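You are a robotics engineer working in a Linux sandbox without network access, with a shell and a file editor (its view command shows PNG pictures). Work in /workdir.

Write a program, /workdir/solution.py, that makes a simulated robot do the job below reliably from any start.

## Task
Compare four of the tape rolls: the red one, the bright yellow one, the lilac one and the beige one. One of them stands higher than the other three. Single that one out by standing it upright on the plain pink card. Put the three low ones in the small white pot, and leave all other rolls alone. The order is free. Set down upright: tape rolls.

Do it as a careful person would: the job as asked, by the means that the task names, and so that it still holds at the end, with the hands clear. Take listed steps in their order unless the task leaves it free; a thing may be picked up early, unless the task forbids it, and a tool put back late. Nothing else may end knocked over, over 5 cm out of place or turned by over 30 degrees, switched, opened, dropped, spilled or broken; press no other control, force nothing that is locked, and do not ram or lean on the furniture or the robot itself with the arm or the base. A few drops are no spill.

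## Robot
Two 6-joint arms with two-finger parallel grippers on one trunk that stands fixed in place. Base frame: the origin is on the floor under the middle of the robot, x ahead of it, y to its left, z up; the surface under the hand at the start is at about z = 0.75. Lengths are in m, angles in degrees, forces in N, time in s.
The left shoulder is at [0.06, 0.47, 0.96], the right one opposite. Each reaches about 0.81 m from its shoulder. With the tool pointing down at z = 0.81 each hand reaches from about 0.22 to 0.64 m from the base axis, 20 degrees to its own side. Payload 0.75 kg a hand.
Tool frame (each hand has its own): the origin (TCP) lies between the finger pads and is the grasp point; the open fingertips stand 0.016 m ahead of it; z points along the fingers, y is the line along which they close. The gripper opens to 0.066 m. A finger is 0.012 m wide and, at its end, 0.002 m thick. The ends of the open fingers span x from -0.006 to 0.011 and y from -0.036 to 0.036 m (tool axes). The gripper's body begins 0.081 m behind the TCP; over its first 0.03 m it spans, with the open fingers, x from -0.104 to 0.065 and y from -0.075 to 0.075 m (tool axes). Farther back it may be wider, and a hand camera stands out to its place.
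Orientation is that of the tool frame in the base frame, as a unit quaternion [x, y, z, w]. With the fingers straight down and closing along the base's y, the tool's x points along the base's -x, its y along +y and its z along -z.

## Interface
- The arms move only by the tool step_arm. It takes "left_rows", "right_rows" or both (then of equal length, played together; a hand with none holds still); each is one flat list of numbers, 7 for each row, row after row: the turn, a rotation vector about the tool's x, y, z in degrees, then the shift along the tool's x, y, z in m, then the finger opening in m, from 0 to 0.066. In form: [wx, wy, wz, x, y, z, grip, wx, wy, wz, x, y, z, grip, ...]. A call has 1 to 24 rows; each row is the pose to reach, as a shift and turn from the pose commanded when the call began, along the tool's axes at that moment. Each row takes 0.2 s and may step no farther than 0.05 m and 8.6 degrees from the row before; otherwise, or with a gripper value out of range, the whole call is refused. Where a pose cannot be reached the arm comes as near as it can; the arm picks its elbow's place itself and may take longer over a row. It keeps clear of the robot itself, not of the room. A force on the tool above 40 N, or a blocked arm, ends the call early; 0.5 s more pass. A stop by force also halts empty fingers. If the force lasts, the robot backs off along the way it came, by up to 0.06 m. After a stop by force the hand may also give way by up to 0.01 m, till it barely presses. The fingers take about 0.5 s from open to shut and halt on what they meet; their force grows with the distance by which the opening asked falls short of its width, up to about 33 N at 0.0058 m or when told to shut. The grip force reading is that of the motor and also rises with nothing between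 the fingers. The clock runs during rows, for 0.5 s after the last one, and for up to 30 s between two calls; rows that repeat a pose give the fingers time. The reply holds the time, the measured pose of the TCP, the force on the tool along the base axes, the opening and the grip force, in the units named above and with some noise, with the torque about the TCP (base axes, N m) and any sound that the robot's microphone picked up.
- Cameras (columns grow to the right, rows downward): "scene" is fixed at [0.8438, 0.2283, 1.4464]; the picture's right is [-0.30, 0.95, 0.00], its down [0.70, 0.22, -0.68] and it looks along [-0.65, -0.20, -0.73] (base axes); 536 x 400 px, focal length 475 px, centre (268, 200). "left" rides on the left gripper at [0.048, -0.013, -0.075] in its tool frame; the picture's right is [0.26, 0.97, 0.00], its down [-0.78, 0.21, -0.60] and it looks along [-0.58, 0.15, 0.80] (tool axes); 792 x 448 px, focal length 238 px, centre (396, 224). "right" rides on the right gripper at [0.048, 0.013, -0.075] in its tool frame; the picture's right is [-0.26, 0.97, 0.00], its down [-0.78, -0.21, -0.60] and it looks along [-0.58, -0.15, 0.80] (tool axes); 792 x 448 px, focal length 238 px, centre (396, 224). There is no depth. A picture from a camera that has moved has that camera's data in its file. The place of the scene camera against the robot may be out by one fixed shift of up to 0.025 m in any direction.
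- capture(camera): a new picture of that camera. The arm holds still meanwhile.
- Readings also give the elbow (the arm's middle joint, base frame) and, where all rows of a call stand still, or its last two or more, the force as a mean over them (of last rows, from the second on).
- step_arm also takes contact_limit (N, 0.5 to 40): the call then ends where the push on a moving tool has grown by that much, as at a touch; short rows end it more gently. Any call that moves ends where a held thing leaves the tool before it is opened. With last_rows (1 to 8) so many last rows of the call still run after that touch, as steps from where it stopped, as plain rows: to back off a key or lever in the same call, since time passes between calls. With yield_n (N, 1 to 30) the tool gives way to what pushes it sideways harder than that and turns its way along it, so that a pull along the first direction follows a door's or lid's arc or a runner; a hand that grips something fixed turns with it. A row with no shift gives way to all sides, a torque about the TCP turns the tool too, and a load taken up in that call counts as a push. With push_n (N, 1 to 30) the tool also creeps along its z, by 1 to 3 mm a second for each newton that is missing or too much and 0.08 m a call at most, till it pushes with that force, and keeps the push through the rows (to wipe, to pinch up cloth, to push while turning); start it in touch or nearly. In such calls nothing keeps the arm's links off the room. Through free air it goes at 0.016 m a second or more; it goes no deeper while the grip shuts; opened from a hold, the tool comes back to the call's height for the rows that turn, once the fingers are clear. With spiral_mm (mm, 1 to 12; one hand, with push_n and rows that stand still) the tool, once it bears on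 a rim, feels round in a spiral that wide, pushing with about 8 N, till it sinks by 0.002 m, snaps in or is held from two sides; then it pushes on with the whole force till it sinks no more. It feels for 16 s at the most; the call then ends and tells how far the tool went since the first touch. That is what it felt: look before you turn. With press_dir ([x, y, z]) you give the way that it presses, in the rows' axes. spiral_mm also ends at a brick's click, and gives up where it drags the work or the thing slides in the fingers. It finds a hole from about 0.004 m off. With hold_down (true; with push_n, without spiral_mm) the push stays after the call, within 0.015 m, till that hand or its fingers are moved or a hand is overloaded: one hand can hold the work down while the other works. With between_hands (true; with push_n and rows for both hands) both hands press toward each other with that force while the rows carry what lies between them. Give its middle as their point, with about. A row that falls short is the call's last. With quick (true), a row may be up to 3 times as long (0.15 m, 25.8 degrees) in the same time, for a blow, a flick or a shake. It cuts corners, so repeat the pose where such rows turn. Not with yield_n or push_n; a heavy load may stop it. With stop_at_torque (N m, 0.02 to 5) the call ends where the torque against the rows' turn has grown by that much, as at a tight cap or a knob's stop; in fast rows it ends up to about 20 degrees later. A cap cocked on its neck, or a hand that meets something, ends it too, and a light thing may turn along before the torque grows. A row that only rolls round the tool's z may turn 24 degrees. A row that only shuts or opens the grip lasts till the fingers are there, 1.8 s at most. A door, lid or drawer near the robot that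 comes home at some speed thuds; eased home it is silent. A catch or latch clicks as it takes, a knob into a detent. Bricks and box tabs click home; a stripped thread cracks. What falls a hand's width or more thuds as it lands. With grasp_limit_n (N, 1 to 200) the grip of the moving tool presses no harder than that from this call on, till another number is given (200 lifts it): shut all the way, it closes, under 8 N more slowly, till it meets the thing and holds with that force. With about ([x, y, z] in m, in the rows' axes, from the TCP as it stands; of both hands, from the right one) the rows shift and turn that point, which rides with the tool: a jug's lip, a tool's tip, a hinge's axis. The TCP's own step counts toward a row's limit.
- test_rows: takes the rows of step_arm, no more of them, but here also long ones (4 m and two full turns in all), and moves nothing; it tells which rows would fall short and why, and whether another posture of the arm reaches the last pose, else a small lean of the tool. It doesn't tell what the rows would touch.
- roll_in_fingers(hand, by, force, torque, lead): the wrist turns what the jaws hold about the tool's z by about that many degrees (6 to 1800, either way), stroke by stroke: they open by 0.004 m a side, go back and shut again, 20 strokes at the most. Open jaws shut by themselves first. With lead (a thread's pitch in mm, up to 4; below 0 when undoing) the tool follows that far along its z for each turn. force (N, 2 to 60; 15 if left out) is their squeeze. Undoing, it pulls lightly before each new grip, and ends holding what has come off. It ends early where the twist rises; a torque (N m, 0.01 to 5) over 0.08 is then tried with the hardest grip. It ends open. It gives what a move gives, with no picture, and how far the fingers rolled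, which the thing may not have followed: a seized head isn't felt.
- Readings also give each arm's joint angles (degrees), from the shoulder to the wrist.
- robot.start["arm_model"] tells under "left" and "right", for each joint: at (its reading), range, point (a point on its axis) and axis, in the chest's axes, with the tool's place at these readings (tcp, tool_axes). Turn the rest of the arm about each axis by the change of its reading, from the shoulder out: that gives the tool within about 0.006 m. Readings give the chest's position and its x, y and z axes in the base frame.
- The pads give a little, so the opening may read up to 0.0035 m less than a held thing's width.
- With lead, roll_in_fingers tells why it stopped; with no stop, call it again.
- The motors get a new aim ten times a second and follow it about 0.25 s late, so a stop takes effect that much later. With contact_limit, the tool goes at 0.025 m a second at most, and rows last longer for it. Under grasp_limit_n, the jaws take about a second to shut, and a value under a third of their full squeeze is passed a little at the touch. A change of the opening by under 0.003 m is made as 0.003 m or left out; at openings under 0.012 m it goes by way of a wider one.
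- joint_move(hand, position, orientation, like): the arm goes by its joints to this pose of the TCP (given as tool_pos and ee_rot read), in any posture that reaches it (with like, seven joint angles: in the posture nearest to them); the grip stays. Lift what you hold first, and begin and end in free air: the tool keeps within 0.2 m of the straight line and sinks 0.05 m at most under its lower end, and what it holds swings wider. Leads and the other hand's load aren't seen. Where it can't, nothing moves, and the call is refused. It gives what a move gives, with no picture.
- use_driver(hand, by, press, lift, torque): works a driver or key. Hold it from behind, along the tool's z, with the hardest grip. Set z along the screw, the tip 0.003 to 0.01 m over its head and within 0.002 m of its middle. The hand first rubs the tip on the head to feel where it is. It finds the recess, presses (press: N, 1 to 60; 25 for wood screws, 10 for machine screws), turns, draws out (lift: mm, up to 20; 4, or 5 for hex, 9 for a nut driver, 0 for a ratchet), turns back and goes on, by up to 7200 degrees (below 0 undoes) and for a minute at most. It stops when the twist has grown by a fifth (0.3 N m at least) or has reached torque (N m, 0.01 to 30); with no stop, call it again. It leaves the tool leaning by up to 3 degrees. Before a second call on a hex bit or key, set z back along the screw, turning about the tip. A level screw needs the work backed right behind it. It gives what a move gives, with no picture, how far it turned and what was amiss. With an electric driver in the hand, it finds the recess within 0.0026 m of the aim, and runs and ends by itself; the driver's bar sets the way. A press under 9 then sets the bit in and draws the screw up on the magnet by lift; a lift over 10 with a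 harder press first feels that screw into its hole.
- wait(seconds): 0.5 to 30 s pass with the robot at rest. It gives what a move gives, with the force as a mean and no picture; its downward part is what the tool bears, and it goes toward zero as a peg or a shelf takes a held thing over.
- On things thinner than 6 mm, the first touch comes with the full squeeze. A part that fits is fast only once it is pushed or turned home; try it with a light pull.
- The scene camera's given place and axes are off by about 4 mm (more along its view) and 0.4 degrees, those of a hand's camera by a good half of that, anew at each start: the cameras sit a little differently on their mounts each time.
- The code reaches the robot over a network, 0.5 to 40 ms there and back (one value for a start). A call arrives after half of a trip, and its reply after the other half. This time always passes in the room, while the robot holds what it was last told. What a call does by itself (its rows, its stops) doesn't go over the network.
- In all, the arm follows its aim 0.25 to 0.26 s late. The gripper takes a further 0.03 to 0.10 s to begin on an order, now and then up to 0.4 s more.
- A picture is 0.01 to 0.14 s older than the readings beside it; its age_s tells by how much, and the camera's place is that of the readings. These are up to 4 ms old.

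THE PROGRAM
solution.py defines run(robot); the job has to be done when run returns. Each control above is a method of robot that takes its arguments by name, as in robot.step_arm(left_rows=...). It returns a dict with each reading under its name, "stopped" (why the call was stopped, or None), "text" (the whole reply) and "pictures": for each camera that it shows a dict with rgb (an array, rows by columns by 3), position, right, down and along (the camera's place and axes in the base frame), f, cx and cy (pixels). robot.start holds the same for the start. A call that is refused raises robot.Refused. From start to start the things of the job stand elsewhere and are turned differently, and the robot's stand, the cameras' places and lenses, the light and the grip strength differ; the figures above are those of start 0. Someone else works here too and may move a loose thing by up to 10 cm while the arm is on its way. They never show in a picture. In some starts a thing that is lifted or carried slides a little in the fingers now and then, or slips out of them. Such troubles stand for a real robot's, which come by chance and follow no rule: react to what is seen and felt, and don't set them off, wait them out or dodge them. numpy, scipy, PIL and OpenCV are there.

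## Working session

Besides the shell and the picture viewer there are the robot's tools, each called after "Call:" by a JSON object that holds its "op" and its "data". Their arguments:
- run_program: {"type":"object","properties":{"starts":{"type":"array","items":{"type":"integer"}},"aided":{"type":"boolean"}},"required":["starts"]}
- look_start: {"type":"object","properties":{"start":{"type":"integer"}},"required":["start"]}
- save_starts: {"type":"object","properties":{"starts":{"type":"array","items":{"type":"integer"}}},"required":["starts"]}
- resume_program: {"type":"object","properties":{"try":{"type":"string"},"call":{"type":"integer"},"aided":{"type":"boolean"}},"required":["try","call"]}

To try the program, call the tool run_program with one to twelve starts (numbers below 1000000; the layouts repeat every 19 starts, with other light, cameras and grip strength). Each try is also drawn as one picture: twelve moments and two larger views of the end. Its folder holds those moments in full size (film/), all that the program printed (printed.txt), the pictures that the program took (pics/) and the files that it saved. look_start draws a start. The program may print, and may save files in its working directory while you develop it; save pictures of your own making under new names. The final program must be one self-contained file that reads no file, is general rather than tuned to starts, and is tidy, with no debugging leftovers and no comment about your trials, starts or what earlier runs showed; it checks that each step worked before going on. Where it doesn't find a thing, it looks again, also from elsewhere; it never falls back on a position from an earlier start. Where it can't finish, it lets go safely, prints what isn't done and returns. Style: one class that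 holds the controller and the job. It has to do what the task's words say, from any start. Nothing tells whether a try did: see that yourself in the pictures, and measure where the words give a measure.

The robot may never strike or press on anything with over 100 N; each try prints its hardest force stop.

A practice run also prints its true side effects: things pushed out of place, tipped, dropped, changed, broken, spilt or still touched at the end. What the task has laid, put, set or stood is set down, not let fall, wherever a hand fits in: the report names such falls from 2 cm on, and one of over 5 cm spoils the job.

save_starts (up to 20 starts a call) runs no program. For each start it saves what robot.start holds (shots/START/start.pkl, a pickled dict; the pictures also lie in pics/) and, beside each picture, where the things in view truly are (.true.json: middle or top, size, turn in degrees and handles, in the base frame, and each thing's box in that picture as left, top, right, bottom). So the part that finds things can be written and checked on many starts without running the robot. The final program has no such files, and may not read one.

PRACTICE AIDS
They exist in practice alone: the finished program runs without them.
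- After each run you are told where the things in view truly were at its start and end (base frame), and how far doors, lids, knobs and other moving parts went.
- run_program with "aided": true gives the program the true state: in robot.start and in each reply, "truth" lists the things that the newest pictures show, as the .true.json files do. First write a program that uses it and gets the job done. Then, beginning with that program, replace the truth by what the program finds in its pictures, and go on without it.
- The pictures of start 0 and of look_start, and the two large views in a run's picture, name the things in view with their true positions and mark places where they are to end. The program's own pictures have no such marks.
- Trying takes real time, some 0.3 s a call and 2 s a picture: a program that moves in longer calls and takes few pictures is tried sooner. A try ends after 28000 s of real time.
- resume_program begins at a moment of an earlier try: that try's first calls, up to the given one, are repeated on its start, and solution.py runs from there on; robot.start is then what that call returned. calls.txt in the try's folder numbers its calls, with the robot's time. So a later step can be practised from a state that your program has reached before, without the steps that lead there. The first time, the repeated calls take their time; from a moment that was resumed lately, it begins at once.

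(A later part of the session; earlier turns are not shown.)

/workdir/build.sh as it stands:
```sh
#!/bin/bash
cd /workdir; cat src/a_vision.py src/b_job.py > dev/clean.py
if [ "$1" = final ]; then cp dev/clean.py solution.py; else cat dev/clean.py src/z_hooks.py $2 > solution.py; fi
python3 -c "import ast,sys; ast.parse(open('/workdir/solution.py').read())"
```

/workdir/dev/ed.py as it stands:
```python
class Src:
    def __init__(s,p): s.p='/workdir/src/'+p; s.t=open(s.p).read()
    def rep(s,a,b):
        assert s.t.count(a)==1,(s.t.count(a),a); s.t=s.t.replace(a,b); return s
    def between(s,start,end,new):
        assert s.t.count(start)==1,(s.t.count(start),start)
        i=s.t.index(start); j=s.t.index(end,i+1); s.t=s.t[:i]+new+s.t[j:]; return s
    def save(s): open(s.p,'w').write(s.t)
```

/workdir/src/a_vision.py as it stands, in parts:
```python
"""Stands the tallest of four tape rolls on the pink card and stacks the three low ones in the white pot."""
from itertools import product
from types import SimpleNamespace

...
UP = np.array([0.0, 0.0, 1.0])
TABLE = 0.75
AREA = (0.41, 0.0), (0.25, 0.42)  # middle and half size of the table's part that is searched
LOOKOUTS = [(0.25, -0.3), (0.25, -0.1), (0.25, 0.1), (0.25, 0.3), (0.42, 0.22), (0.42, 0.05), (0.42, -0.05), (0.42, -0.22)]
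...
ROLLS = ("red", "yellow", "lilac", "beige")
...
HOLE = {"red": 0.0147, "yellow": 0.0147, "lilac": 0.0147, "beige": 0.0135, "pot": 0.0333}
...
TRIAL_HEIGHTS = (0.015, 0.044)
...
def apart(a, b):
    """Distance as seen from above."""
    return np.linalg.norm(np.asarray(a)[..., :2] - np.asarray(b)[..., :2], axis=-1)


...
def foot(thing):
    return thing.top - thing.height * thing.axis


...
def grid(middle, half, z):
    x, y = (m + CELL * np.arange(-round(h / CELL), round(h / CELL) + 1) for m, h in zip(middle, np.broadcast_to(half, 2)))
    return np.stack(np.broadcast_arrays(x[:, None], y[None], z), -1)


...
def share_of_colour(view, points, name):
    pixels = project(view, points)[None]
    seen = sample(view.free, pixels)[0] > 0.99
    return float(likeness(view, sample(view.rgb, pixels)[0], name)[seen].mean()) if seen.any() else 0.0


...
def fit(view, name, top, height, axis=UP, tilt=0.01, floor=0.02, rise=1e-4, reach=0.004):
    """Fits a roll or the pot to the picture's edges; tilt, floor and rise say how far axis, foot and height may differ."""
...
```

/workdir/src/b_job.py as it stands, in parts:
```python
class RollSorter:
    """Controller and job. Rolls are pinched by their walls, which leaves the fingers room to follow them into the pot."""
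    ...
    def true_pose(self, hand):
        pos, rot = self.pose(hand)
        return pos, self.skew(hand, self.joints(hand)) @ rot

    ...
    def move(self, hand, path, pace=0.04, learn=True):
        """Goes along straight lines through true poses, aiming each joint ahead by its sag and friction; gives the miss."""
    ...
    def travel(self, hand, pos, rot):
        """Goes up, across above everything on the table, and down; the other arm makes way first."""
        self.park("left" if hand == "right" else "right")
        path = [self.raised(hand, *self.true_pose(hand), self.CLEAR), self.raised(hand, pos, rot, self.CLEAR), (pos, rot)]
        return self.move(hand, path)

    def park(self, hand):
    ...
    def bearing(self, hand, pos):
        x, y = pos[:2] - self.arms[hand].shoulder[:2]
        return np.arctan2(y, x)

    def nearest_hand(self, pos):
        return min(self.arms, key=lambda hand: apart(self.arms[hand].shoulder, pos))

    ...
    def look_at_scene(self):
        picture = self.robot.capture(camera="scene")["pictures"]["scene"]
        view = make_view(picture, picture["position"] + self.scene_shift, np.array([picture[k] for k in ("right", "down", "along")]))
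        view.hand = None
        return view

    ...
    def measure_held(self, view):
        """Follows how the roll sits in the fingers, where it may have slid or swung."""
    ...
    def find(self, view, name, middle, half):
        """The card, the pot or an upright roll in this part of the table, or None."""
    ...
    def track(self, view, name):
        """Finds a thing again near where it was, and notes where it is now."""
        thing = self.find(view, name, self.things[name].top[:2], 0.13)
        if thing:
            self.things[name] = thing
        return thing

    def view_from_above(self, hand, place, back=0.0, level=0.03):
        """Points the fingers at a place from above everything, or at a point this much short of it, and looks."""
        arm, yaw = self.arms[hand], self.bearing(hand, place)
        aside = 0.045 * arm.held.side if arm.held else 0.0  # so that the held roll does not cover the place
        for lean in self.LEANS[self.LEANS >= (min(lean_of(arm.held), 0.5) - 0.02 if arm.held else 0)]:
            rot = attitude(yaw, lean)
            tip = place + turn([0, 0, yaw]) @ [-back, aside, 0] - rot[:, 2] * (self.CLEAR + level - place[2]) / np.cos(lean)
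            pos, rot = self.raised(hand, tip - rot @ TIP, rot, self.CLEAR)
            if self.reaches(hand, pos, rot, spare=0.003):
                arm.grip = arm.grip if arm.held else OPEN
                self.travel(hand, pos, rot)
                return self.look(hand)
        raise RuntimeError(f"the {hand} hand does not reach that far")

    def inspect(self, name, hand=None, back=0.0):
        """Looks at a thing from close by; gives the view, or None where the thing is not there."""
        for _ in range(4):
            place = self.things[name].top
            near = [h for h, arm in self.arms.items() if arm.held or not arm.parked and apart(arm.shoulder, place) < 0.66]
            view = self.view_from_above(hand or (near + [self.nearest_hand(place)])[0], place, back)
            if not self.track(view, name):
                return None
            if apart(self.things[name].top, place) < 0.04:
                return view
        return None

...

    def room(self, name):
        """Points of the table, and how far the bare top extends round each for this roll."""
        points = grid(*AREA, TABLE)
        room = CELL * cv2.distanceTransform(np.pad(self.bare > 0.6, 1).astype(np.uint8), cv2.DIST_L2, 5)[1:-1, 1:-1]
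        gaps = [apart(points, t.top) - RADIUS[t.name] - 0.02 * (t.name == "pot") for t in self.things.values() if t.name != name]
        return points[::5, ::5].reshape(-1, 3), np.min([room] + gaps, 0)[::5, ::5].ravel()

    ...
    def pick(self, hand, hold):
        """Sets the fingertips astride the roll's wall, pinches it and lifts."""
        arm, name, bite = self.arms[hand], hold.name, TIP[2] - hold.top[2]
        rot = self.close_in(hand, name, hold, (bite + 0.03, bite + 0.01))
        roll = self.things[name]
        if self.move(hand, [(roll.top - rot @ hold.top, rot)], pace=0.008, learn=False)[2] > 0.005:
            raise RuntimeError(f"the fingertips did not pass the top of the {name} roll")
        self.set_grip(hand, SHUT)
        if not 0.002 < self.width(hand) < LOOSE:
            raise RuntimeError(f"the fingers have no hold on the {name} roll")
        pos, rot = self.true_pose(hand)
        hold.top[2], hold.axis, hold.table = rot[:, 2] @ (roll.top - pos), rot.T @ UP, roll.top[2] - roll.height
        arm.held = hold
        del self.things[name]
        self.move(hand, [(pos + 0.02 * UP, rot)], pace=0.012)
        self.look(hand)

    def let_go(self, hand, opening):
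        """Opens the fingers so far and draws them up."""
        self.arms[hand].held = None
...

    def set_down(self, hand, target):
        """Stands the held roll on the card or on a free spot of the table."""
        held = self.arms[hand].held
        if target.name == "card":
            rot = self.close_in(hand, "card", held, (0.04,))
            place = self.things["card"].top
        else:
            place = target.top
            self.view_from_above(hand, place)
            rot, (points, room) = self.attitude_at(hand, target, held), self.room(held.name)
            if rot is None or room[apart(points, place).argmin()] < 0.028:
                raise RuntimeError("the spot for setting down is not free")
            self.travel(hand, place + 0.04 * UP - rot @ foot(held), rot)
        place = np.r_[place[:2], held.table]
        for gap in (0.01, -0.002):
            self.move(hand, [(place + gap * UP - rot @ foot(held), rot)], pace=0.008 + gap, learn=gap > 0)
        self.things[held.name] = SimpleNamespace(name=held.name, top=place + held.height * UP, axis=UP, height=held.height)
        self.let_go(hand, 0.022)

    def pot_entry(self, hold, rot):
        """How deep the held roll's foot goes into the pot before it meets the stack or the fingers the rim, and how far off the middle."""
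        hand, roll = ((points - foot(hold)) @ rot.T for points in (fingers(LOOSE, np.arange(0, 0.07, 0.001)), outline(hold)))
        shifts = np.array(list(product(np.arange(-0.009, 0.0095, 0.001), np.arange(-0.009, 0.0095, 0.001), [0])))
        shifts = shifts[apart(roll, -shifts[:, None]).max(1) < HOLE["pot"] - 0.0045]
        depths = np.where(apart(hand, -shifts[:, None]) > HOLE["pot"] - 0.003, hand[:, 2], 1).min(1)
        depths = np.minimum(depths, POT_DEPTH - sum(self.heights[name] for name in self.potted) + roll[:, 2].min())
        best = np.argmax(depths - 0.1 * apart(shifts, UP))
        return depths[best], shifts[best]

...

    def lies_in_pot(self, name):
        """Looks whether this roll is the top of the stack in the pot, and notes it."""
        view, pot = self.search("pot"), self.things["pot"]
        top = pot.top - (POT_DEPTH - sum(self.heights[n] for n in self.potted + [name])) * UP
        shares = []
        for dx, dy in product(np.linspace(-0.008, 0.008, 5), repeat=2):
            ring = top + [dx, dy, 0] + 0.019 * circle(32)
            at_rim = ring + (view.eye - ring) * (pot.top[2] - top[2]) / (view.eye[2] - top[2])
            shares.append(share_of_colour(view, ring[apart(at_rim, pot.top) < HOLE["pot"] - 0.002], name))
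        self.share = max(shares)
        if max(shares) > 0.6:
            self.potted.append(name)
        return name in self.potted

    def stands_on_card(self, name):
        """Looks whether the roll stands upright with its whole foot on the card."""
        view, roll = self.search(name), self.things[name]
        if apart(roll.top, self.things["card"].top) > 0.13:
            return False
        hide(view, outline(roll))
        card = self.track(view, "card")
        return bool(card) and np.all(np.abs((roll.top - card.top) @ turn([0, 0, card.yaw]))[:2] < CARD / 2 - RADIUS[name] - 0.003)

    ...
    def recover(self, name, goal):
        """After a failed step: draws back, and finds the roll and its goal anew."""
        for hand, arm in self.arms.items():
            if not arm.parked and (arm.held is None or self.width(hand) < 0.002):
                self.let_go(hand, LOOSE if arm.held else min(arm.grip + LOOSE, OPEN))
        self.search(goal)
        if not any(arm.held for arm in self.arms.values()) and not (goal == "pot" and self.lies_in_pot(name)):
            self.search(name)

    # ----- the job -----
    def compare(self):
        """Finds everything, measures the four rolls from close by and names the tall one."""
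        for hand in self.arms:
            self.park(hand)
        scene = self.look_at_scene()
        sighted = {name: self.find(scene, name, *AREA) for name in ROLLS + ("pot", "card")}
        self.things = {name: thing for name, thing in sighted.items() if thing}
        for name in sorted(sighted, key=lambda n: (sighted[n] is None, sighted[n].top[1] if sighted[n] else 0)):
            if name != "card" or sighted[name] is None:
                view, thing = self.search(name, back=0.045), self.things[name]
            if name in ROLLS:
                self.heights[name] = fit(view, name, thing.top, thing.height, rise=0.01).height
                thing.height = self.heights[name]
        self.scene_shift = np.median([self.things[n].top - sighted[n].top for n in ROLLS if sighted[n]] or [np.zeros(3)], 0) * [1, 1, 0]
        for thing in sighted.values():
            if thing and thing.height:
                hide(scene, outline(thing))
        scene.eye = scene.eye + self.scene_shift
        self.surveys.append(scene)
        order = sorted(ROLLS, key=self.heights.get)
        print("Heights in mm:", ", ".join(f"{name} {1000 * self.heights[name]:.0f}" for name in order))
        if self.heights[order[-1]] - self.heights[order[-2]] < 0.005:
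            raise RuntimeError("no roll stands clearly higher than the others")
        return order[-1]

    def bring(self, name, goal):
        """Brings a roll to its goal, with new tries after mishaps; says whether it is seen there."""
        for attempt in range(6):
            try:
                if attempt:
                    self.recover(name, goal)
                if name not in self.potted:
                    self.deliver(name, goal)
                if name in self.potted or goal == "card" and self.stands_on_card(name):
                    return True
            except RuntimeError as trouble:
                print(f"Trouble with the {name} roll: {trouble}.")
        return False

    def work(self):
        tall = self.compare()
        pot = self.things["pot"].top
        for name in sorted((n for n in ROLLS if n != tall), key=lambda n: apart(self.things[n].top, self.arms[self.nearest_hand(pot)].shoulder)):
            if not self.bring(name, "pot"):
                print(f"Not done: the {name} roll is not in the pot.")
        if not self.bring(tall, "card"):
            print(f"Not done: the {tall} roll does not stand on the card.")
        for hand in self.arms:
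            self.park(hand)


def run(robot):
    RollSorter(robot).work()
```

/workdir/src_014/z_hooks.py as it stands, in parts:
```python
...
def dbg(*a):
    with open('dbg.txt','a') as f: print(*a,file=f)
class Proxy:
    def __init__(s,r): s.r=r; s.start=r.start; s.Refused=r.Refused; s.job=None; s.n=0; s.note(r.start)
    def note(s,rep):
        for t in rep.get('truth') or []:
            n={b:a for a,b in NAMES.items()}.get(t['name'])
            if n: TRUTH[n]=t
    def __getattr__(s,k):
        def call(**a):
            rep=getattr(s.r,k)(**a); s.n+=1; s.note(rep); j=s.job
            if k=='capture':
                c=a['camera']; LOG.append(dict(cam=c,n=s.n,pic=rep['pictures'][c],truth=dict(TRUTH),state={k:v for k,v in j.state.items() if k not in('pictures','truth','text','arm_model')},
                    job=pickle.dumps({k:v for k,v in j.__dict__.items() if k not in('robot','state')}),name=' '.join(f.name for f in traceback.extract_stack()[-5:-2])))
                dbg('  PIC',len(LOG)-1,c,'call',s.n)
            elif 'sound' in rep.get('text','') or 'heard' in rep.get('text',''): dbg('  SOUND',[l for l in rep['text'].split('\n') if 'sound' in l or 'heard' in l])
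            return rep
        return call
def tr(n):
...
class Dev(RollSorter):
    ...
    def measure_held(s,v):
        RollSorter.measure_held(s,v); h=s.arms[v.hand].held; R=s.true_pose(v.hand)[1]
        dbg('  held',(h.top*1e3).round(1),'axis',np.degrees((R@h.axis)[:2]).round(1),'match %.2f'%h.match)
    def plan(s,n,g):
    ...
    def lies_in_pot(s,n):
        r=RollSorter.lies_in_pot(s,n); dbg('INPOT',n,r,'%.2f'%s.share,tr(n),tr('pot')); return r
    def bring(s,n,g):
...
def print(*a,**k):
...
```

```bash
cd /workdir; cat > dev/e2.py <<'E'
from ed import Src
b=Src('b_job.py')
b.between("    def view_from_above(self","        aside = 0.045",'''    def view_from_above(self, hand, place, back=0.0, swing=0.0, level=0.03):
        """Points the fingers at a place from above everything, or at a point this much short of it, and looks."""
        arm, yaw = self.arms[hand], self.bearing(hand, place) + swing
''')
b.between("    def inspect(self","    def room(self",'''    def looking_hand(self, place):
        """The hand that is out already, unless the place is too far for it."""
        out = [hand for hand, arm in self.arms.items() if arm.held or not arm.parked and apart(arm.shoulder, place) < 0.66]
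        return out[0] if out else self.nearest_hand(place)

    def inspect(self, name, hand=None):
        """Looks at a thing from close by; gives the view, or None where the thing is not there."""
        for _ in range(4):
            place = self.things[name].top
            view = self.view_from_above(hand or self.looking_hand(place), place)
            if not self.track(view, name):
                return None
            if apart(self.things[name].top, place) < 0.04:
                return view
        return None

    def search(self, name):
        """Finds a thing: where it was last, in the fixed camera's picture, then by looking over the table with the hands."""
        view = name in self.things and self.inspect(name)
        if view:
            return view
        for hand in self.arms:
            self.park(hand)
        for lookout in [None] + LOOKOUTS:
            view = self.view_from_above(self.nearest_hand(lookout), np.r_[lookout, TABLE], level=0.08) if lookout else self.look_at_scene()
            thing = self.find(view, name, *AREA)
            if thing:
                self.things[name] = thing
                view = self.inspect(name)
                if view:
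                    return view
        self.things.pop(name, None)
        raise RuntimeError(f"the {name} {'roll ' * (name in ROLLS)}is nowhere to be seen")

    def measure_height(self, name):
        """Measures a roll in a slanting view of its side, from other directions where that view is poor."""
        for swing in np.radians([0, 0, 40, -40, 70, -70]):
            if name not in self.things:
                self.search(name)
            place = self.things[name].top
            view = self.view_from_above(self.looking_hand(place), place, back=0.11, swing=swing)
            roll = self.track(view, name)
            if roll is None:
                self.search(name)
            elif apart(view.eye, roll.top) > 0.65 * (view.eye[2] - roll.top[2]):
                fits = [fit(view, name, roll.top, height, rise=0.01, floor=1) for height in np.linspace(*TRIAL_HEIGHTS, 4)]
                roll = max(fits, key=lambda thing: thing.match)
                if roll.match > 0.7 and roll.seen > 0.7:
                    self.things[name], self.heights[name] = roll, roll.height
                    return
        raise RuntimeError(f"the height of the {name} roll cannot be made out")

''')
b.between("    def lies_in_pot(self","    def stands_on_card",'''    def lies_in_pot(self, name):
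        """Looks whether this roll shows in the pot's mouth, and notes it."""
        view, top = self.search("pot"), self.things["pot"].top
        points = grid(top[:2], HOLE["pot"], top[2])
        if share_of_colour(view, points[apart(points, top) < HOLE["pot"] - 0.002], name) > 0.035:
            self.potted.append(name)
        return name in self.potted

''')
b.rep("""        if not any(arm.held for arm in self.arms.values()) and not (goal == "pot" and self.lies_in_pot(name)):
            self.search(name)
""","""        if any(arm.held for arm in self.arms.values()):
            return
        if name in self.things or goal != "pot" or not self.lies_in_pot(name):
            self.search(name)
""")
b.between("        for name in sorted(sighted, key","        order = sorted(ROLLS",'''        for name in sorted(ROLLS, key=lambda n: sighted[n].top[1] if sighted[n] else 1):
            self.measure_height(name)
        self.scene_shift = np.median([self.things[n].top - sighted[n].top for n in ROLLS if sighted[n]] or [np.zeros(3)], 0) * [1, 1, 0]
        for name in ("card", "pot"):
            self.search(name)
''')
b.between("    def work(self):","def run(robot)",'''    def withdraw(self):
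        """Sets down what is still held and takes the hands away."""
        for hand, arm in self.arms.items():
            for step in [self.put_aside] * 3 + [self.lay_back]:
                if arm.held:
                    with suppress(RuntimeError, self.robot.Refused):
                        step(hand)
        for hand in list(self.arms) * 2:
            with suppress(RuntimeError, self.robot.Refused):
                self.park(hand)

    def work(self):
        try:
            tall = self.compare()
        except (RuntimeError, self.robot.Refused) as trouble:
            print(f"Not done: no roll was moved, because {trouble}.")
        else:
            shoulder = self.arms[self.nearest_hand(self.things["pot"].top)].shoulder
            for name in sorted((n for n in ROLLS if n != tall), key=lambda n: apart(self.things[n].top, shoulder)):
                if not self.bring(name, "pot"):
                    print(f"Not done: the {name} roll is not in the pot.")
            if not self.bring(tall, "card"):
                print(f"Not done: the {tall} roll does not stand on the card.")
        self.withdraw()


''')
b.rep("""            except RuntimeError as trouble:
                print(f"Trouble""","""            except (RuntimeError, self.robot.Refused) as trouble:
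                print(f"Trouble""")
b.rep("""        hold.top[2], hold.axis, hold.table = rot[:, 2] @ (roll.top - pos), rot.T @ UP, roll.top[2] - roll.height
""","""        hold.top[2], hold.axis, hold.source = rot[:, 2] @ (roll.top - pos), rot.T @ UP, (foot(roll), rot)
""")
b.between("        place = np.r_[place[:2], held.table]","    def pot_entry",'''        self.lower(hand, place, rot)

    def lower(self, hand, place, rot):
        """Lowers the held roll to the table's level, as seen where it was picked up, and lets go."""
        held = self.arms[hand].held
        place = np.r_[place[:2], held.source[0][2]]
        for gap in (0.01, -0.002):
            self.move(hand, [(place + gap * UP - rot @ foot(held), rot)], pace=0.008 + gap, learn=gap > 0)
        self.things[held.name] = SimpleNamespace(name=held.name, top=place + held.height * UP, axis=UP, height=held.height)
        self.let_go(hand, 0.022)

    def lay_back(self, hand):
        """Stands the held roll where it was picked up."""
        held = self.arms[hand].held
        place, rot = held.source
        self.travel(hand, place + 0.04 * UP - rot @ foot(held), rot)
        self.lower(hand, place, rot)

''')
b.save()
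a=Src('a_vision.py'); a.rep("from itertools import product\n","from contextlib import suppress\nfrom itertools import product\n").save()
z=Src('z_hooks.py')
z.rep("""        RollSorter.measure_held(s,v); h=s.arms[v.hand].held; R=s.true_pose(v.hand)[1]
        dbg('  held',(h.top*1e3).round(1),'axis',np.degrees((R@h.axis)[:2]).round(1),'match %.2f'%h.match)""",
"""        RollSorter.measure_held(s,v); h=s.arms[v.hand].held; R=s.true_pose(v.hand)[1]
        dbg('  held',(h.top*1e3).round(1),'axis',np.degrees((R@h.axis)[:2]).round(1),'match %.2f col %.2f'%(LAST[0].match,LAST[0].colour),tr(h.name))""")
z.rep("'%.2f'%s.share,","")
z.rep("class Proxy:","""LAST=[None]; _best_fit=best_fit
def best_fit(*a,**k):
    LAST[0]=_best_fit(*a,**k); return LAST[0]
class Proxy:""")
z.save()
E
python3 dev/e2.py; ./build.sh dev; grep -n "table\b" src/b_job.py | head -20
```

```text
8:    EASY_LEAN = np.radians(18.5)  # beyond this a roll is passed to the other hand by way of the table
14:        self.bare = 0.5  # for each cell of the table, the belief that nothing lies on it
139:        """Goes up, across above everything on the table, and down; the other arm makes way first."""
250:        """Notes where the view shows the bare table."""
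252:        bare = (likeness(view, cv2.blur(rgb, (3, 3)), "table") > 0.5) & (rgb.mean(2) > 0.4 * view.level)
279:        """The card, the pot or an upright roll in this part of the table, or None."""
346:        """Finds a thing: where it was last, in the fixed camera's picture, then by looking over the table with the hands."""
382:        """Points of the table, and how far the bare top extends round each for this roll."""
389:        """Bare places on the table, away from everything; first those that both hands reach best."""
453:        """Stands the held roll on the card or on a free spot of the table."""
468:        """Lowers the held roll to the table's level, as seen where it was picked up, and lets go."""
533:            raise RuntimeError("there is no free spot on the table")
```

Call:
{"op": "run_program", "data": {"starts": [2,3,9,10,17,7], "aided": true}}

```text
start 2: the program ran to its end; ended at 153 s after 136 calls; force stops 0; side effects: none; picture: runs/015_start2/film.png
truly, at the start (base frame, m): wide map tape roll middle [0.285, 0.01, 0.772], turned -164.0 degrees; pink journalling card middle [0.401, 0.208, 0.75], turned -63.0 degrees; spare red tape roll middle [0.305, 0.115, 0.757], turned -115.0 degrees; white cup top [0.401, 0.023, 0.754], turned 152.0 degrees; spare lilac tape roll middle [0.379, -0.156, 0.757], turned 108.0 degrees; spare mustard tape roll middle [0.255, -0.094, 0.757], turned -137.0 degrees; small white pot middle [0.401, 0.023, 0.785], turned 152.0 degrees; curl of backing paper middle [0.566, 0.112, 0.753], its own corners [[0.595, 0.122, 0.75], [0.547, 0.085, 0.75], [0.547, 0.085, 0.756], [0.595, 0.122, 0.756]], 77% lying open; double-sided tape roll middle [0.538, -0.288, 0.754], turned 177.0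 degrees; small kraft tape roll middle [0.61, -0.173, 0.756], turned -168.0 degrees; bead page marker middle [0.592, 0.029, 0.755], turned to 0.4 degrees (shut -100.0, open 100.0); bead page marker middle [0.593, 0.013, 0.755], turned to 0.4 degrees (shut -100.0, open 100.0); playground photo middle [0.611, -0.258, 0.751], its own corners [[0.549, -0.23, 0.751], [0.563, -0.306, 0.751], [0.673, -0.285, 0.751], [0.659, -0.21, 0.751]], 100% lying open; botanical book page middle [0.608, -0.278, 0.75], its own corners [[0.52, -0.24, 0.75], [0.555, -0.358, 0.75], [0.697, -0.316, 0.75], [0.662, -0.198, 0.75]], 100% lying open; black tape roll middle [0.669, -0.167, 0.756], turned 145.0 degrees; navy tape roll middle [0.665, -0.244, 0.757], turned -74.0 degrees
truly, at the end (base frame, m): wide map tape roll middle [0.4, 0.207, 0.773], turned -136.0 degrees; pink journalling card middle [0.401, 0.208, 0.75], turned -63.0 degrees; white cup top [0.399, 0.023, 0.754], turned 152.0 degrees; spare lilac tape roll middle [0.404, 0.024, 0.791], turned 126.0 degrees; pen cap middle [0.499, 0.39, 0.756], turned -88.0 degrees; black journal pen middle [0.497, 0.444, 0.755], turned -88.0 degrees; double-sided tape roll middle [0.538, -0.288, 0.754], turned 177.0 degrees; meadow sticker photo middle [0.566, 0.473, 0.751], turned -90.0 degrees; small white pot middle [0.399, 0.023, 0.785], turned 152.0 degrees; botanical book page middle [0.608, -0.278, 0.75], its own corners [[0.52, -0.24, 0.75], [0.555, -0.358, 0.75], [0.697, -0.316, 0.75], [0.662, -0.198, 0.75]], 100% lying open; beach sticker photo middle [0.566, 0.557, 0.751], turned -90.0 degrees; playground photo middle [0.611, -0.258, 0.751], its own corners [[0.549, -0.23, 0.751], [0.563, -0.306, 0.751], [0.673, -0.285, 0.751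], [0.659, -0.21, 0.751]], 100% lying open; poem page middle [0.635, -0.356, 0.751], its own corners [[0.583, -0.245, 0.751], [0.516, -0.385, 0.75], [0.687, -0.465, 0.763], [0.755, -0.328, 0.75]], 100% lying open
truly, parts that move: bead page marker turns from -100 (shut) to 100 (open) degrees: 0.4 at the start, 0.4 to 0.4 on the way, 0.4 at the end; bead page marker turns from -100 (shut) to 100 (open) degrees: 0.4 at the start, 0.4 to 0.4 on the way, 0.4 at the end; bead page marker turns from -100 (shut) to 100 (open) degrees: 0.4 at the start, 0.4 to 0.4 on the way, 0.4 at the end; squared page turns from 0 (shut) to 180 (open) degrees: 180 at the start, 180 to 180 on the way, 180 at the end; journal front cover turns from 0 (shut) to 180 (open) degrees: 180 at the start, 180 to 180 on the way, 180 at the end; checked page turns from 0 (shut) to 180 (open) degrees: -0 at the start, -0 to -0 on the way, -0 at the end; tea-stained page turns from 0 (shut) to 180 (open) degrees: -0 at the start, -0 to -0 on the way, -0 at the end; blue page turns from 0 (shut) to 180 (open) degrees: -0 at the start, -0 to -0 on the way, -0 at the end
Heights in mm: lilac 15, red 15, yellow 16, beige 44

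start 3: the program ran to its end; ended at 199 s after 168 calls; force stops 0; side effects: none; picture: runs/015_start3/film.png
truly, at the start (base frame, m): wide map tape roll middle [0.329, 0.092, 0.772], turned 3.0 degrees; pink journalling card middle [0.54, 0.135, 0.75], turned 116.0 degrees; spare red tape roll middle [0.333, -0.001, 0.757], turned 133.0 degrees; white cup top [0.521, -0.014, 0.754], turned 160.0 degrees; spare lilac tape roll middle [0.425, -0.135, 0.757], turned -92.0 degrees; spare mustard tape roll middle [0.343, -0.153, 0.757], turned 132.0 degrees; small white pot middle [0.521, -0.014, 0.785], turned 160.0 degrees
truly, at the end (base frame, m): wide map tape roll middle [0.543, 0.133, 0.773], turned -7.0 degrees; pink journalling card middle [0.54, 0.135, 0.75], turned 116.0 degrees; spare red tape roll middle [0.526, -0.015, 0.791], turned 130.0 degrees; white cup top [0.521, -0.014, 0.754], turned 160.0 degrees; black journal pen middle [0.597, 0.394, 0.755], turned -88.0 degrees; pen cap middle [0.599, 0.34, 0.756], turned -88.0 degrees; double-sided tape roll middle [0.638, -0.338, 0.754], turned 177.0 degrees
truly, parts that move: bead page marker turns from -100 (shut) to 100 (open) degrees: 0.4 at the start, 0.4 to 0.4 on the way, 0.4 at the end; bead page marker turns from -100 (shut) to 100 (open) degrees: 0.4 at the start, 0.4 to 0.4 on the way, 0.4 at the end; squared page turns from 0 (shut) to 180 (open) degrees: 180 at the start, 180 to 180 on the way, 180 at the end; journal front cover turns from 0 (shut) to 180 (open) degrees: 180 at the start, 180 to 180 on the way, 180 at the end; checked page turns from 0 (shut) to 180 (open) degrees: -0 at the start, -0 to -0 on the way, -0 at the end; tea-stained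 page turns from 0 (shut) to 180 (open) degrees: -0 at the start, -0 to -0 on the way, -0 at the end; blue page turns from 0 (shut) to 180 (open) degrees: -0 at the start, -0 to -0 on the way, -0 at the end
Heights in mm: lilac 15, red 15, yellow 15, beige 44
Trouble with the yellow roll: the right hand no longer gets to the pot.

start 9: the program ran to its end; ended at 171 s after 148 calls; force stops 0; side effects: none; picture: runs/015_start9/film.png
truly, at the start (base frame, m): wide map tape roll middle [0.385, 0.079, 0.772], turned -129.0 degrees; pink journalling card middle [0.548, 0.086, 0.75], turned -86.0 degrees; spare red tape roll middle [0.481, 0.18, 0.757], turned 171.0 degrees; white cup top [0.496, -0.078, 0.754], turned -30.0 degrees; spare lilac tape roll middle [0.472, -0.175, 0.757], turned -99.0 degrees; spare mustard tape roll middle [0.326, -0.007, 0.757], turned 91.0 degrees; small white pot middle [0.496, -0.078, 0.785], turned -30.0 degrees
truly, at the end (base frame, m): wide map tape roll middle [0.55, 0.085, 0.773], turned -110.0 degrees; pink journalling card middle [0.552, 0.083, 0.75], turned -86.0 degrees; spare red tape roll middle [0.5, -0.081, 0.791], turned 139.0 degrees; white cup top [0.496, -0.078, 0.754], turned -30.0 degrees; spare mustard tape roll middle [0.501, -0.078, 0.776], turned 83.0 degrees; small white pot middle [0.496, -0.078, 0.785], turned -30.0 degrees; double-sided tape roll middle [0.638, -0.288, 0.754], turned 177.0 degrees
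truly, parts that move: bead page marker turns from -100 (shut) to 100 (open) degrees: 0.4 at the start, 0.4 to 0.4 on the way, 0.4 at the end; bead page marker turns from -100 (shut) to 100 (open) degrees: 0.4 at the start, 0.4 to 0.4 on the way, 0.4 at the end; bead page marker turns from -100 (shut) to 100 (open) degrees: 0.4 at the start, 0.4 to 0.4 on the way, 0.4 at the end; squared page turns from 0 (shut) to 180 (open) degrees: 180 at the start, 180 to 180 on the way, 180 at the end; journal front cover turns from 0 (shut) to 180 (open) degrees: 180 at the start, 180 to 180 on the way, 180 at the end; checked page turns from 0 (shut) to 180 (open) degrees: -0 at the start, -0 to -0 on the way, -0 at the end; tea-stained page turns from 0 (shut) to 180 (open) degrees: -0 at the start, -0 to -0 on the way, -0 at the end; blue page turns from 0 (shut) to 180 (open) degrees: -0 at the start, -0 to -0 on the way, -0 at the end
Heights in mm: lilac 14, red 15, yellow 15, beige 44

start 10: the program ran to its end; ended at 206 s after 176 calls; force stops 0; side effects: none; picture: runs/015_start10/film.png
truly, at the start (base frame, m): wide map tape roll middle [0.226, 0.055, 0.772], turned 94.0 degrees; pink journalling card middle [0.415, 0.179, 0.75], turned 167.0 degrees; spare red tape roll middle [0.26, 0.17, 0.757], turned 41.0 degrees; white cup top [0.397, 0.004, 0.754], turned 65.0 degrees; spare lilac tape roll middle [0.317, -0.167, 0.757], turned -112.0 degrees; spare mustard tape roll middle [0.31, -0.031, 0.757], turned -80.0 degrees; small white pot middle [0.397, 0.004, 0.785], turned 65.0 degrees; curl of backing paper middle [0.566, 0.112, 0.753], its own corners [[0.595, 0.122, 0.75], [0.547, 0.085, 0.75], [0.547, 0.085, 0.756], [0.595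, 0.122, 0.756]], 77% lying open; black journal pen middle [0.497, 0.444, 0.755], turned -88.0 degrees; double-sided tape roll middle [0.538, -0.288, 0.754], turned 177.0 degrees; small kraft tape roll middle [0.61, -0.173, 0.756], turned -168.0 degrees; wide lime tape roll middle [0.681, 0.341, 0.766], turned 67.0 degrees; playground photo middle [0.611, -0.258, 0.751], its own corners [[0.549, -0.23, 0.751], [0.563, -0.306, 0.751], [0.673, -0.285, 0.751], [0.659, -0.21, 0.751]], 100% lying open; meadow sticker photo middle [0.566, 0.473, 0.751], turned -90.0 degrees; botanical book page middle [0.608, -0.278, 0.75], its own corners [[0.52, -0.24, 0.75], [0.555, -0.358, 0.75], [0.697, -0.316, 0.75], [0.662, -0.198, 0.75]], 100% lying open; squared page middle [0.705, 0.079, 0.754], turned to 180.0 degrees (shut 0.0, open 180.0)
truly, at the end (base frame, m): wide map tape roll middle [0.226, 0.055, 0.772], turned 94.0 degrees; pink journalling card middle [0.415, 0.179, 0.75], turned 167.0 degrees; white cup top [0.397, 0.004, 0.754], turned 65.0 degrees; spare lilac tape roll middle [0.4, 0.003, 0.791], turned -89.0 degrees; spare mustard tape roll middle [0.401, 0.004, 0.776], turned -69.0 degrees; double-sided tape roll middle [0.538, -0.288, 0.754], turned 177.0 degrees; botanical book page middle [0.608, -0.278, 0.75], its own corners [[0.52, -0.24, 0.75], [0.555, -0.358, 0.75], [0.697, -0.316, 0.75], [0.662, -0.198, 0.75]], 100% lying open; playground photo middle [0.611, -0.258, 0.751], its own corners [[0.549, -0.23, 0.751], [0.563, -0.306, 0.751], [0.673, -0.285, 0.751], [0.659, -0.21, 0.751]], 100% lying open; small white pot middle [0.397, 0.004, 0.785], turned 65.0 degrees; poem page middle [0.635, -0.356, 0.751], its own corners [[0.583, -0.245, 0.751],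 [0.516, -0.385, 0.75], [0.687, -0.465, 0.763], [0.755, -0.328, 0.75]], 100% lying open
truly, parts that move: squared page turns from 0 (shut) to 180 (open) degrees: 180 at the start, 180 to 180 on the way, 180 at the end; bead page marker turns from -100 (shut) to 100 (open) degrees: 0.4 at the start, 0.4 to 0.4 on the way, 0.4 at the end; bead page marker turns from -100 (shut) to 100 (open) degrees: 0.4 at the start, 0.4 to 0.4 on the way, 0.4 at the end; journal front cover turns from 0 (shut) to 180 (open) degrees: 180 at the start, 180 to 180 on the way, 180 at the end; checked page turns from 0 (shut) to 180 (open) degrees: -0 at the start, -0 to -0 on the way, -0 at the end; tea-stained page turns from 0 (shut) to 180 (open) degrees: -0 at the start, -0 to -0 on the way, -0 at the end; blue page turns from 0 (shut) to 180 (open) degrees: -0 at the start, -0 to -0 on the way, -0 at the end
Heights in mm: lilac 15, red 15, yellow 15, beige 44
Trouble with the beige roll: the fingertips did not pass the top of the beige roll.
Trouble with the beige roll: the fingertips did not pass the top of the beige roll.
Trouble with the beige roll: the fingertips did not pass the top of the beige roll.
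Trouble with the beige roll: the fingertips did not pass the top of the beige roll.
Trouble with the beige roll: the fingertips did not pass the top of the beige roll.
Trouble with the beige roll: the fingertips did not pass the top of the beige roll.
Not done: the beige roll does not stand on the card.

start 17: the program ran to its end; ended at 161 s after 139 calls; force stops 0; side effects: none; picture: runs/015_start17/film.png
truly, at the start (base frame, m): wide map tape roll middle [0.337, 0.102, 0.772], turned -112.0 degrees; pink journalling card middle [0.455, 0.01, 0.75], turned -85.0 degrees; spare red tape roll middle [0.473, 0.195, 0.757], turned 112.0 degrees; white cup top [0.475, -0.107, 0.754], turned -6.0 degrees; spare lilac tape roll middle [0.311, -0.303, 0.757], turned -15.0 degrees; spare mustard tape roll middle [0.361, -0.102, 0.757], turned 163.0 degrees; small white pot middle [0.475, -0.107, 0.785], turned -6.0 degrees; curl of backing paper middle [0.616, 0.112, 0.753], its own corners [[0.645, 0.122, 0.75], [0.597, 0.085, 0.75], [0.597, 0.085, 0.756], [0.645, 0.122, 0.756]], 77% lying open; double-sided tape roll middle [0.588, -0.288, 0.754], turned 177.0 degrees; bead page marker middle [0.642, 0.029, 0.755], turned to 0.4 degrees (shut -100.0, open 100.0); bead page marker middle [0.643, 0.012, 0.755], turned to 0.4 degrees (shut -100.0, open 100.0); small kraft tape roll middle [0.66, -0.173, 0.756], turned -168.0 degrees; pen cap middle [0.549, 0.39, 0.756], turned -88.0 degrees; playground photo middle [0.661, -0.258, 0.751], its own corners [[0.599, -0.231, 0.751], [0.613, -0.306, 0.751], [0.723, -0.285, 0.751], [0.709, -0.21, 0.751]], 100% lying open; botanical book page middle [0.658, -0.278, 0.75], its own corners [[0.57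, -0.24, 0.75], [0.605, -0.358, 0.75], [0.747, -0.316, 0.75], [0.712, -0.198, 0.75]], 100% lying open
truly, at the end (base frame, m): wide map tape roll middle [0.456, 0.007, 0.773], turned -135.0 degrees; pink journalling card middle [0.455, 0.01, 0.75], turned -85.0 degrees; spare red tape roll middle [0.477, -0.112, 0.791], turned 71.0 degrees; white cup top [0.475, -0.107, 0.754], turned -6.0 degrees; spare lilac tape roll middle [0.476, -0.104, 0.761], turned -17.0 degrees; spare mustard tape roll middle [0.479, -0.107, 0.776], turned 142.0 degrees; pen cap middle [0.549, 0.39, 0.756], turned -88.0 degrees; black journal pen middle [0.547, 0.444, 0.755], turned -88.0 degrees; small white pot middle [0.475, -0.107, 0.785], turned -6.0 degrees; double-sided tape roll middle [0.588, -0.288, 0.754], turned 177.0 degrees
truly, parts that move: bead page marker turns from -100 (shut) to 100 (open) degrees: 0.4 at the start, 0.4 to 0.4 on the way, 0.4 at the end; bead page marker turns from -100 (shut) to 100 (open) degrees: 0.4 at the start, 0.4 to 0.4 on the way, 0.4 at the end; squared page turns from 0 (shut) to 180 (open) degrees: 180 at the start, 180 to 180 on the way, 180 at the end; checked page turns from 0 (shut) to 180 (open) degrees: -0 at the start, -0 to -0 on the way, -0 at the end; journal front cover turns from 0 (shut) to 180 (open) degrees: 180 at the start, 180 to 180 on the way, 180 at the end; tea-stained page turns from 0 (shut) to 180 (open) degrees: -0 at the start, -0 to -0 on the way, -0 at the end; blue page turns from 0 (shut) to 180 (open) degrees: -0 at the start, -0 to -0 on the way, -0 at the end
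Heights in mm: lilac 15, red 15, yellow 15, beige 45

start 7: the program ran to its end; ended at 136 s after 121 calls; force stops 0; side effects: none; picture: runs/015_start7/film.png
truly, at the start (base frame, m): wide map tape roll middle [0.335, 0.047, 0.772], turned 88.0 degrees; pink journalling card middle [0.475, -0.017, 0.75], turned -23.0 degrees; spare red tape roll middle [0.332, 0.201, 0.757], turned 6.0 degrees; white cup top [0.354, -0.039, 0.754], turned -167.0 degrees; spare lilac tape roll middle [0.462, -0.265, 0.757], turned -27.0 degrees; spare mustard tape roll middle [0.386, -0.22, 0.757], turned -160.0 degrees; small white pot middle [0.354, -0.039, 0.785], turned -167.0 degrees; curl of backing paper middle [0.616, 0.062, 0.753], its own corners [[0.645, 0.072, 0.75], [0.597, 0.035, 0.75], [0.597, 0.035, 0.756], [0.645, 0.072, 0.756]], 77% lying open; bead page marker middle [0.642, -0.021, 0.755], turned to 0.4 degrees (shut -100.0, open 100.0); bead page marker middle [0.643, -0.038, 0.755], turned to 0.4 degrees (shut -100.0, open 100.0); double-sided tape roll middle [0.588, -0.338, 0.754], turned 177.0 degrees; pen cap middle [0.549, 0.34, 0.756], turned -88.0 degrees; small kraft tape roll middle [0.66, -0.223, 0.756], turned -168.0 degrees
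truly, at the end (base frame, m): wide map tape roll middle [0.476, -0.019, 0.773], turned 93.0 degrees; pink journalling card middle [0.475, -0.017, 0.75], turned -23.0 degrees; spare red tape roll middle [0.359, -0.039, 0.791], turned -14.0 degrees; white cup top [0.354, -0.039, 0.754], turned -168.0 degrees; spare lilac tape roll middle [0.356, -0.039, 0.776], turned 14.0 degrees; spare mustard tape roll middle [0.357, -0.04, 0.761], turned -139.0 degrees; small white pot middle [0.354, -0.039, 0.785], turned -168.0 degrees; double-sided tape roll middle [0.588, -0.338, 0.754], turned 177.0 degrees
truly, parts that move: bead page marker turns from -100 (shut) to 100 (open) degrees: 0.4 at the start, 0.4 to 0.4 on the way, 0.4 at the end; bead page marker turns from -100 (shut) to 100 (open) degrees: 0.4 at the start, 0.4 to 0.4 on the way, 0.4 at the end; bead page marker turns from -100 (shut) to 100 (open) degrees: 0.4 at the start, 0.4 to 0.4 on the way, 0.4 at the end; squared page turns from 0 (shut) to 180 (open) degrees: 180 at the start, 180 to 180 on the way, 180 at the end; journal front cover turns from 0 (shut) to 180 (open) degrees: 180 at the start, 180 to 180 on the way, 180 at the end; checked page turns from 0 (shut) to 180 (open) degrees: -0 at the start, -0 to -0 on the way, -0 at the end; tea-stained page turns from 0 (shut) to 180 (open) degrees: -0 at the start, -0 to -0 on the way, -0 at the end; blue page turns from 0 (shut) to 180 (open) degrees: -0 at the start, -0 to -0 on the way, -0 at the end
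Heights in mm: red 15, lilac 15, yellow 15, beige 44
```

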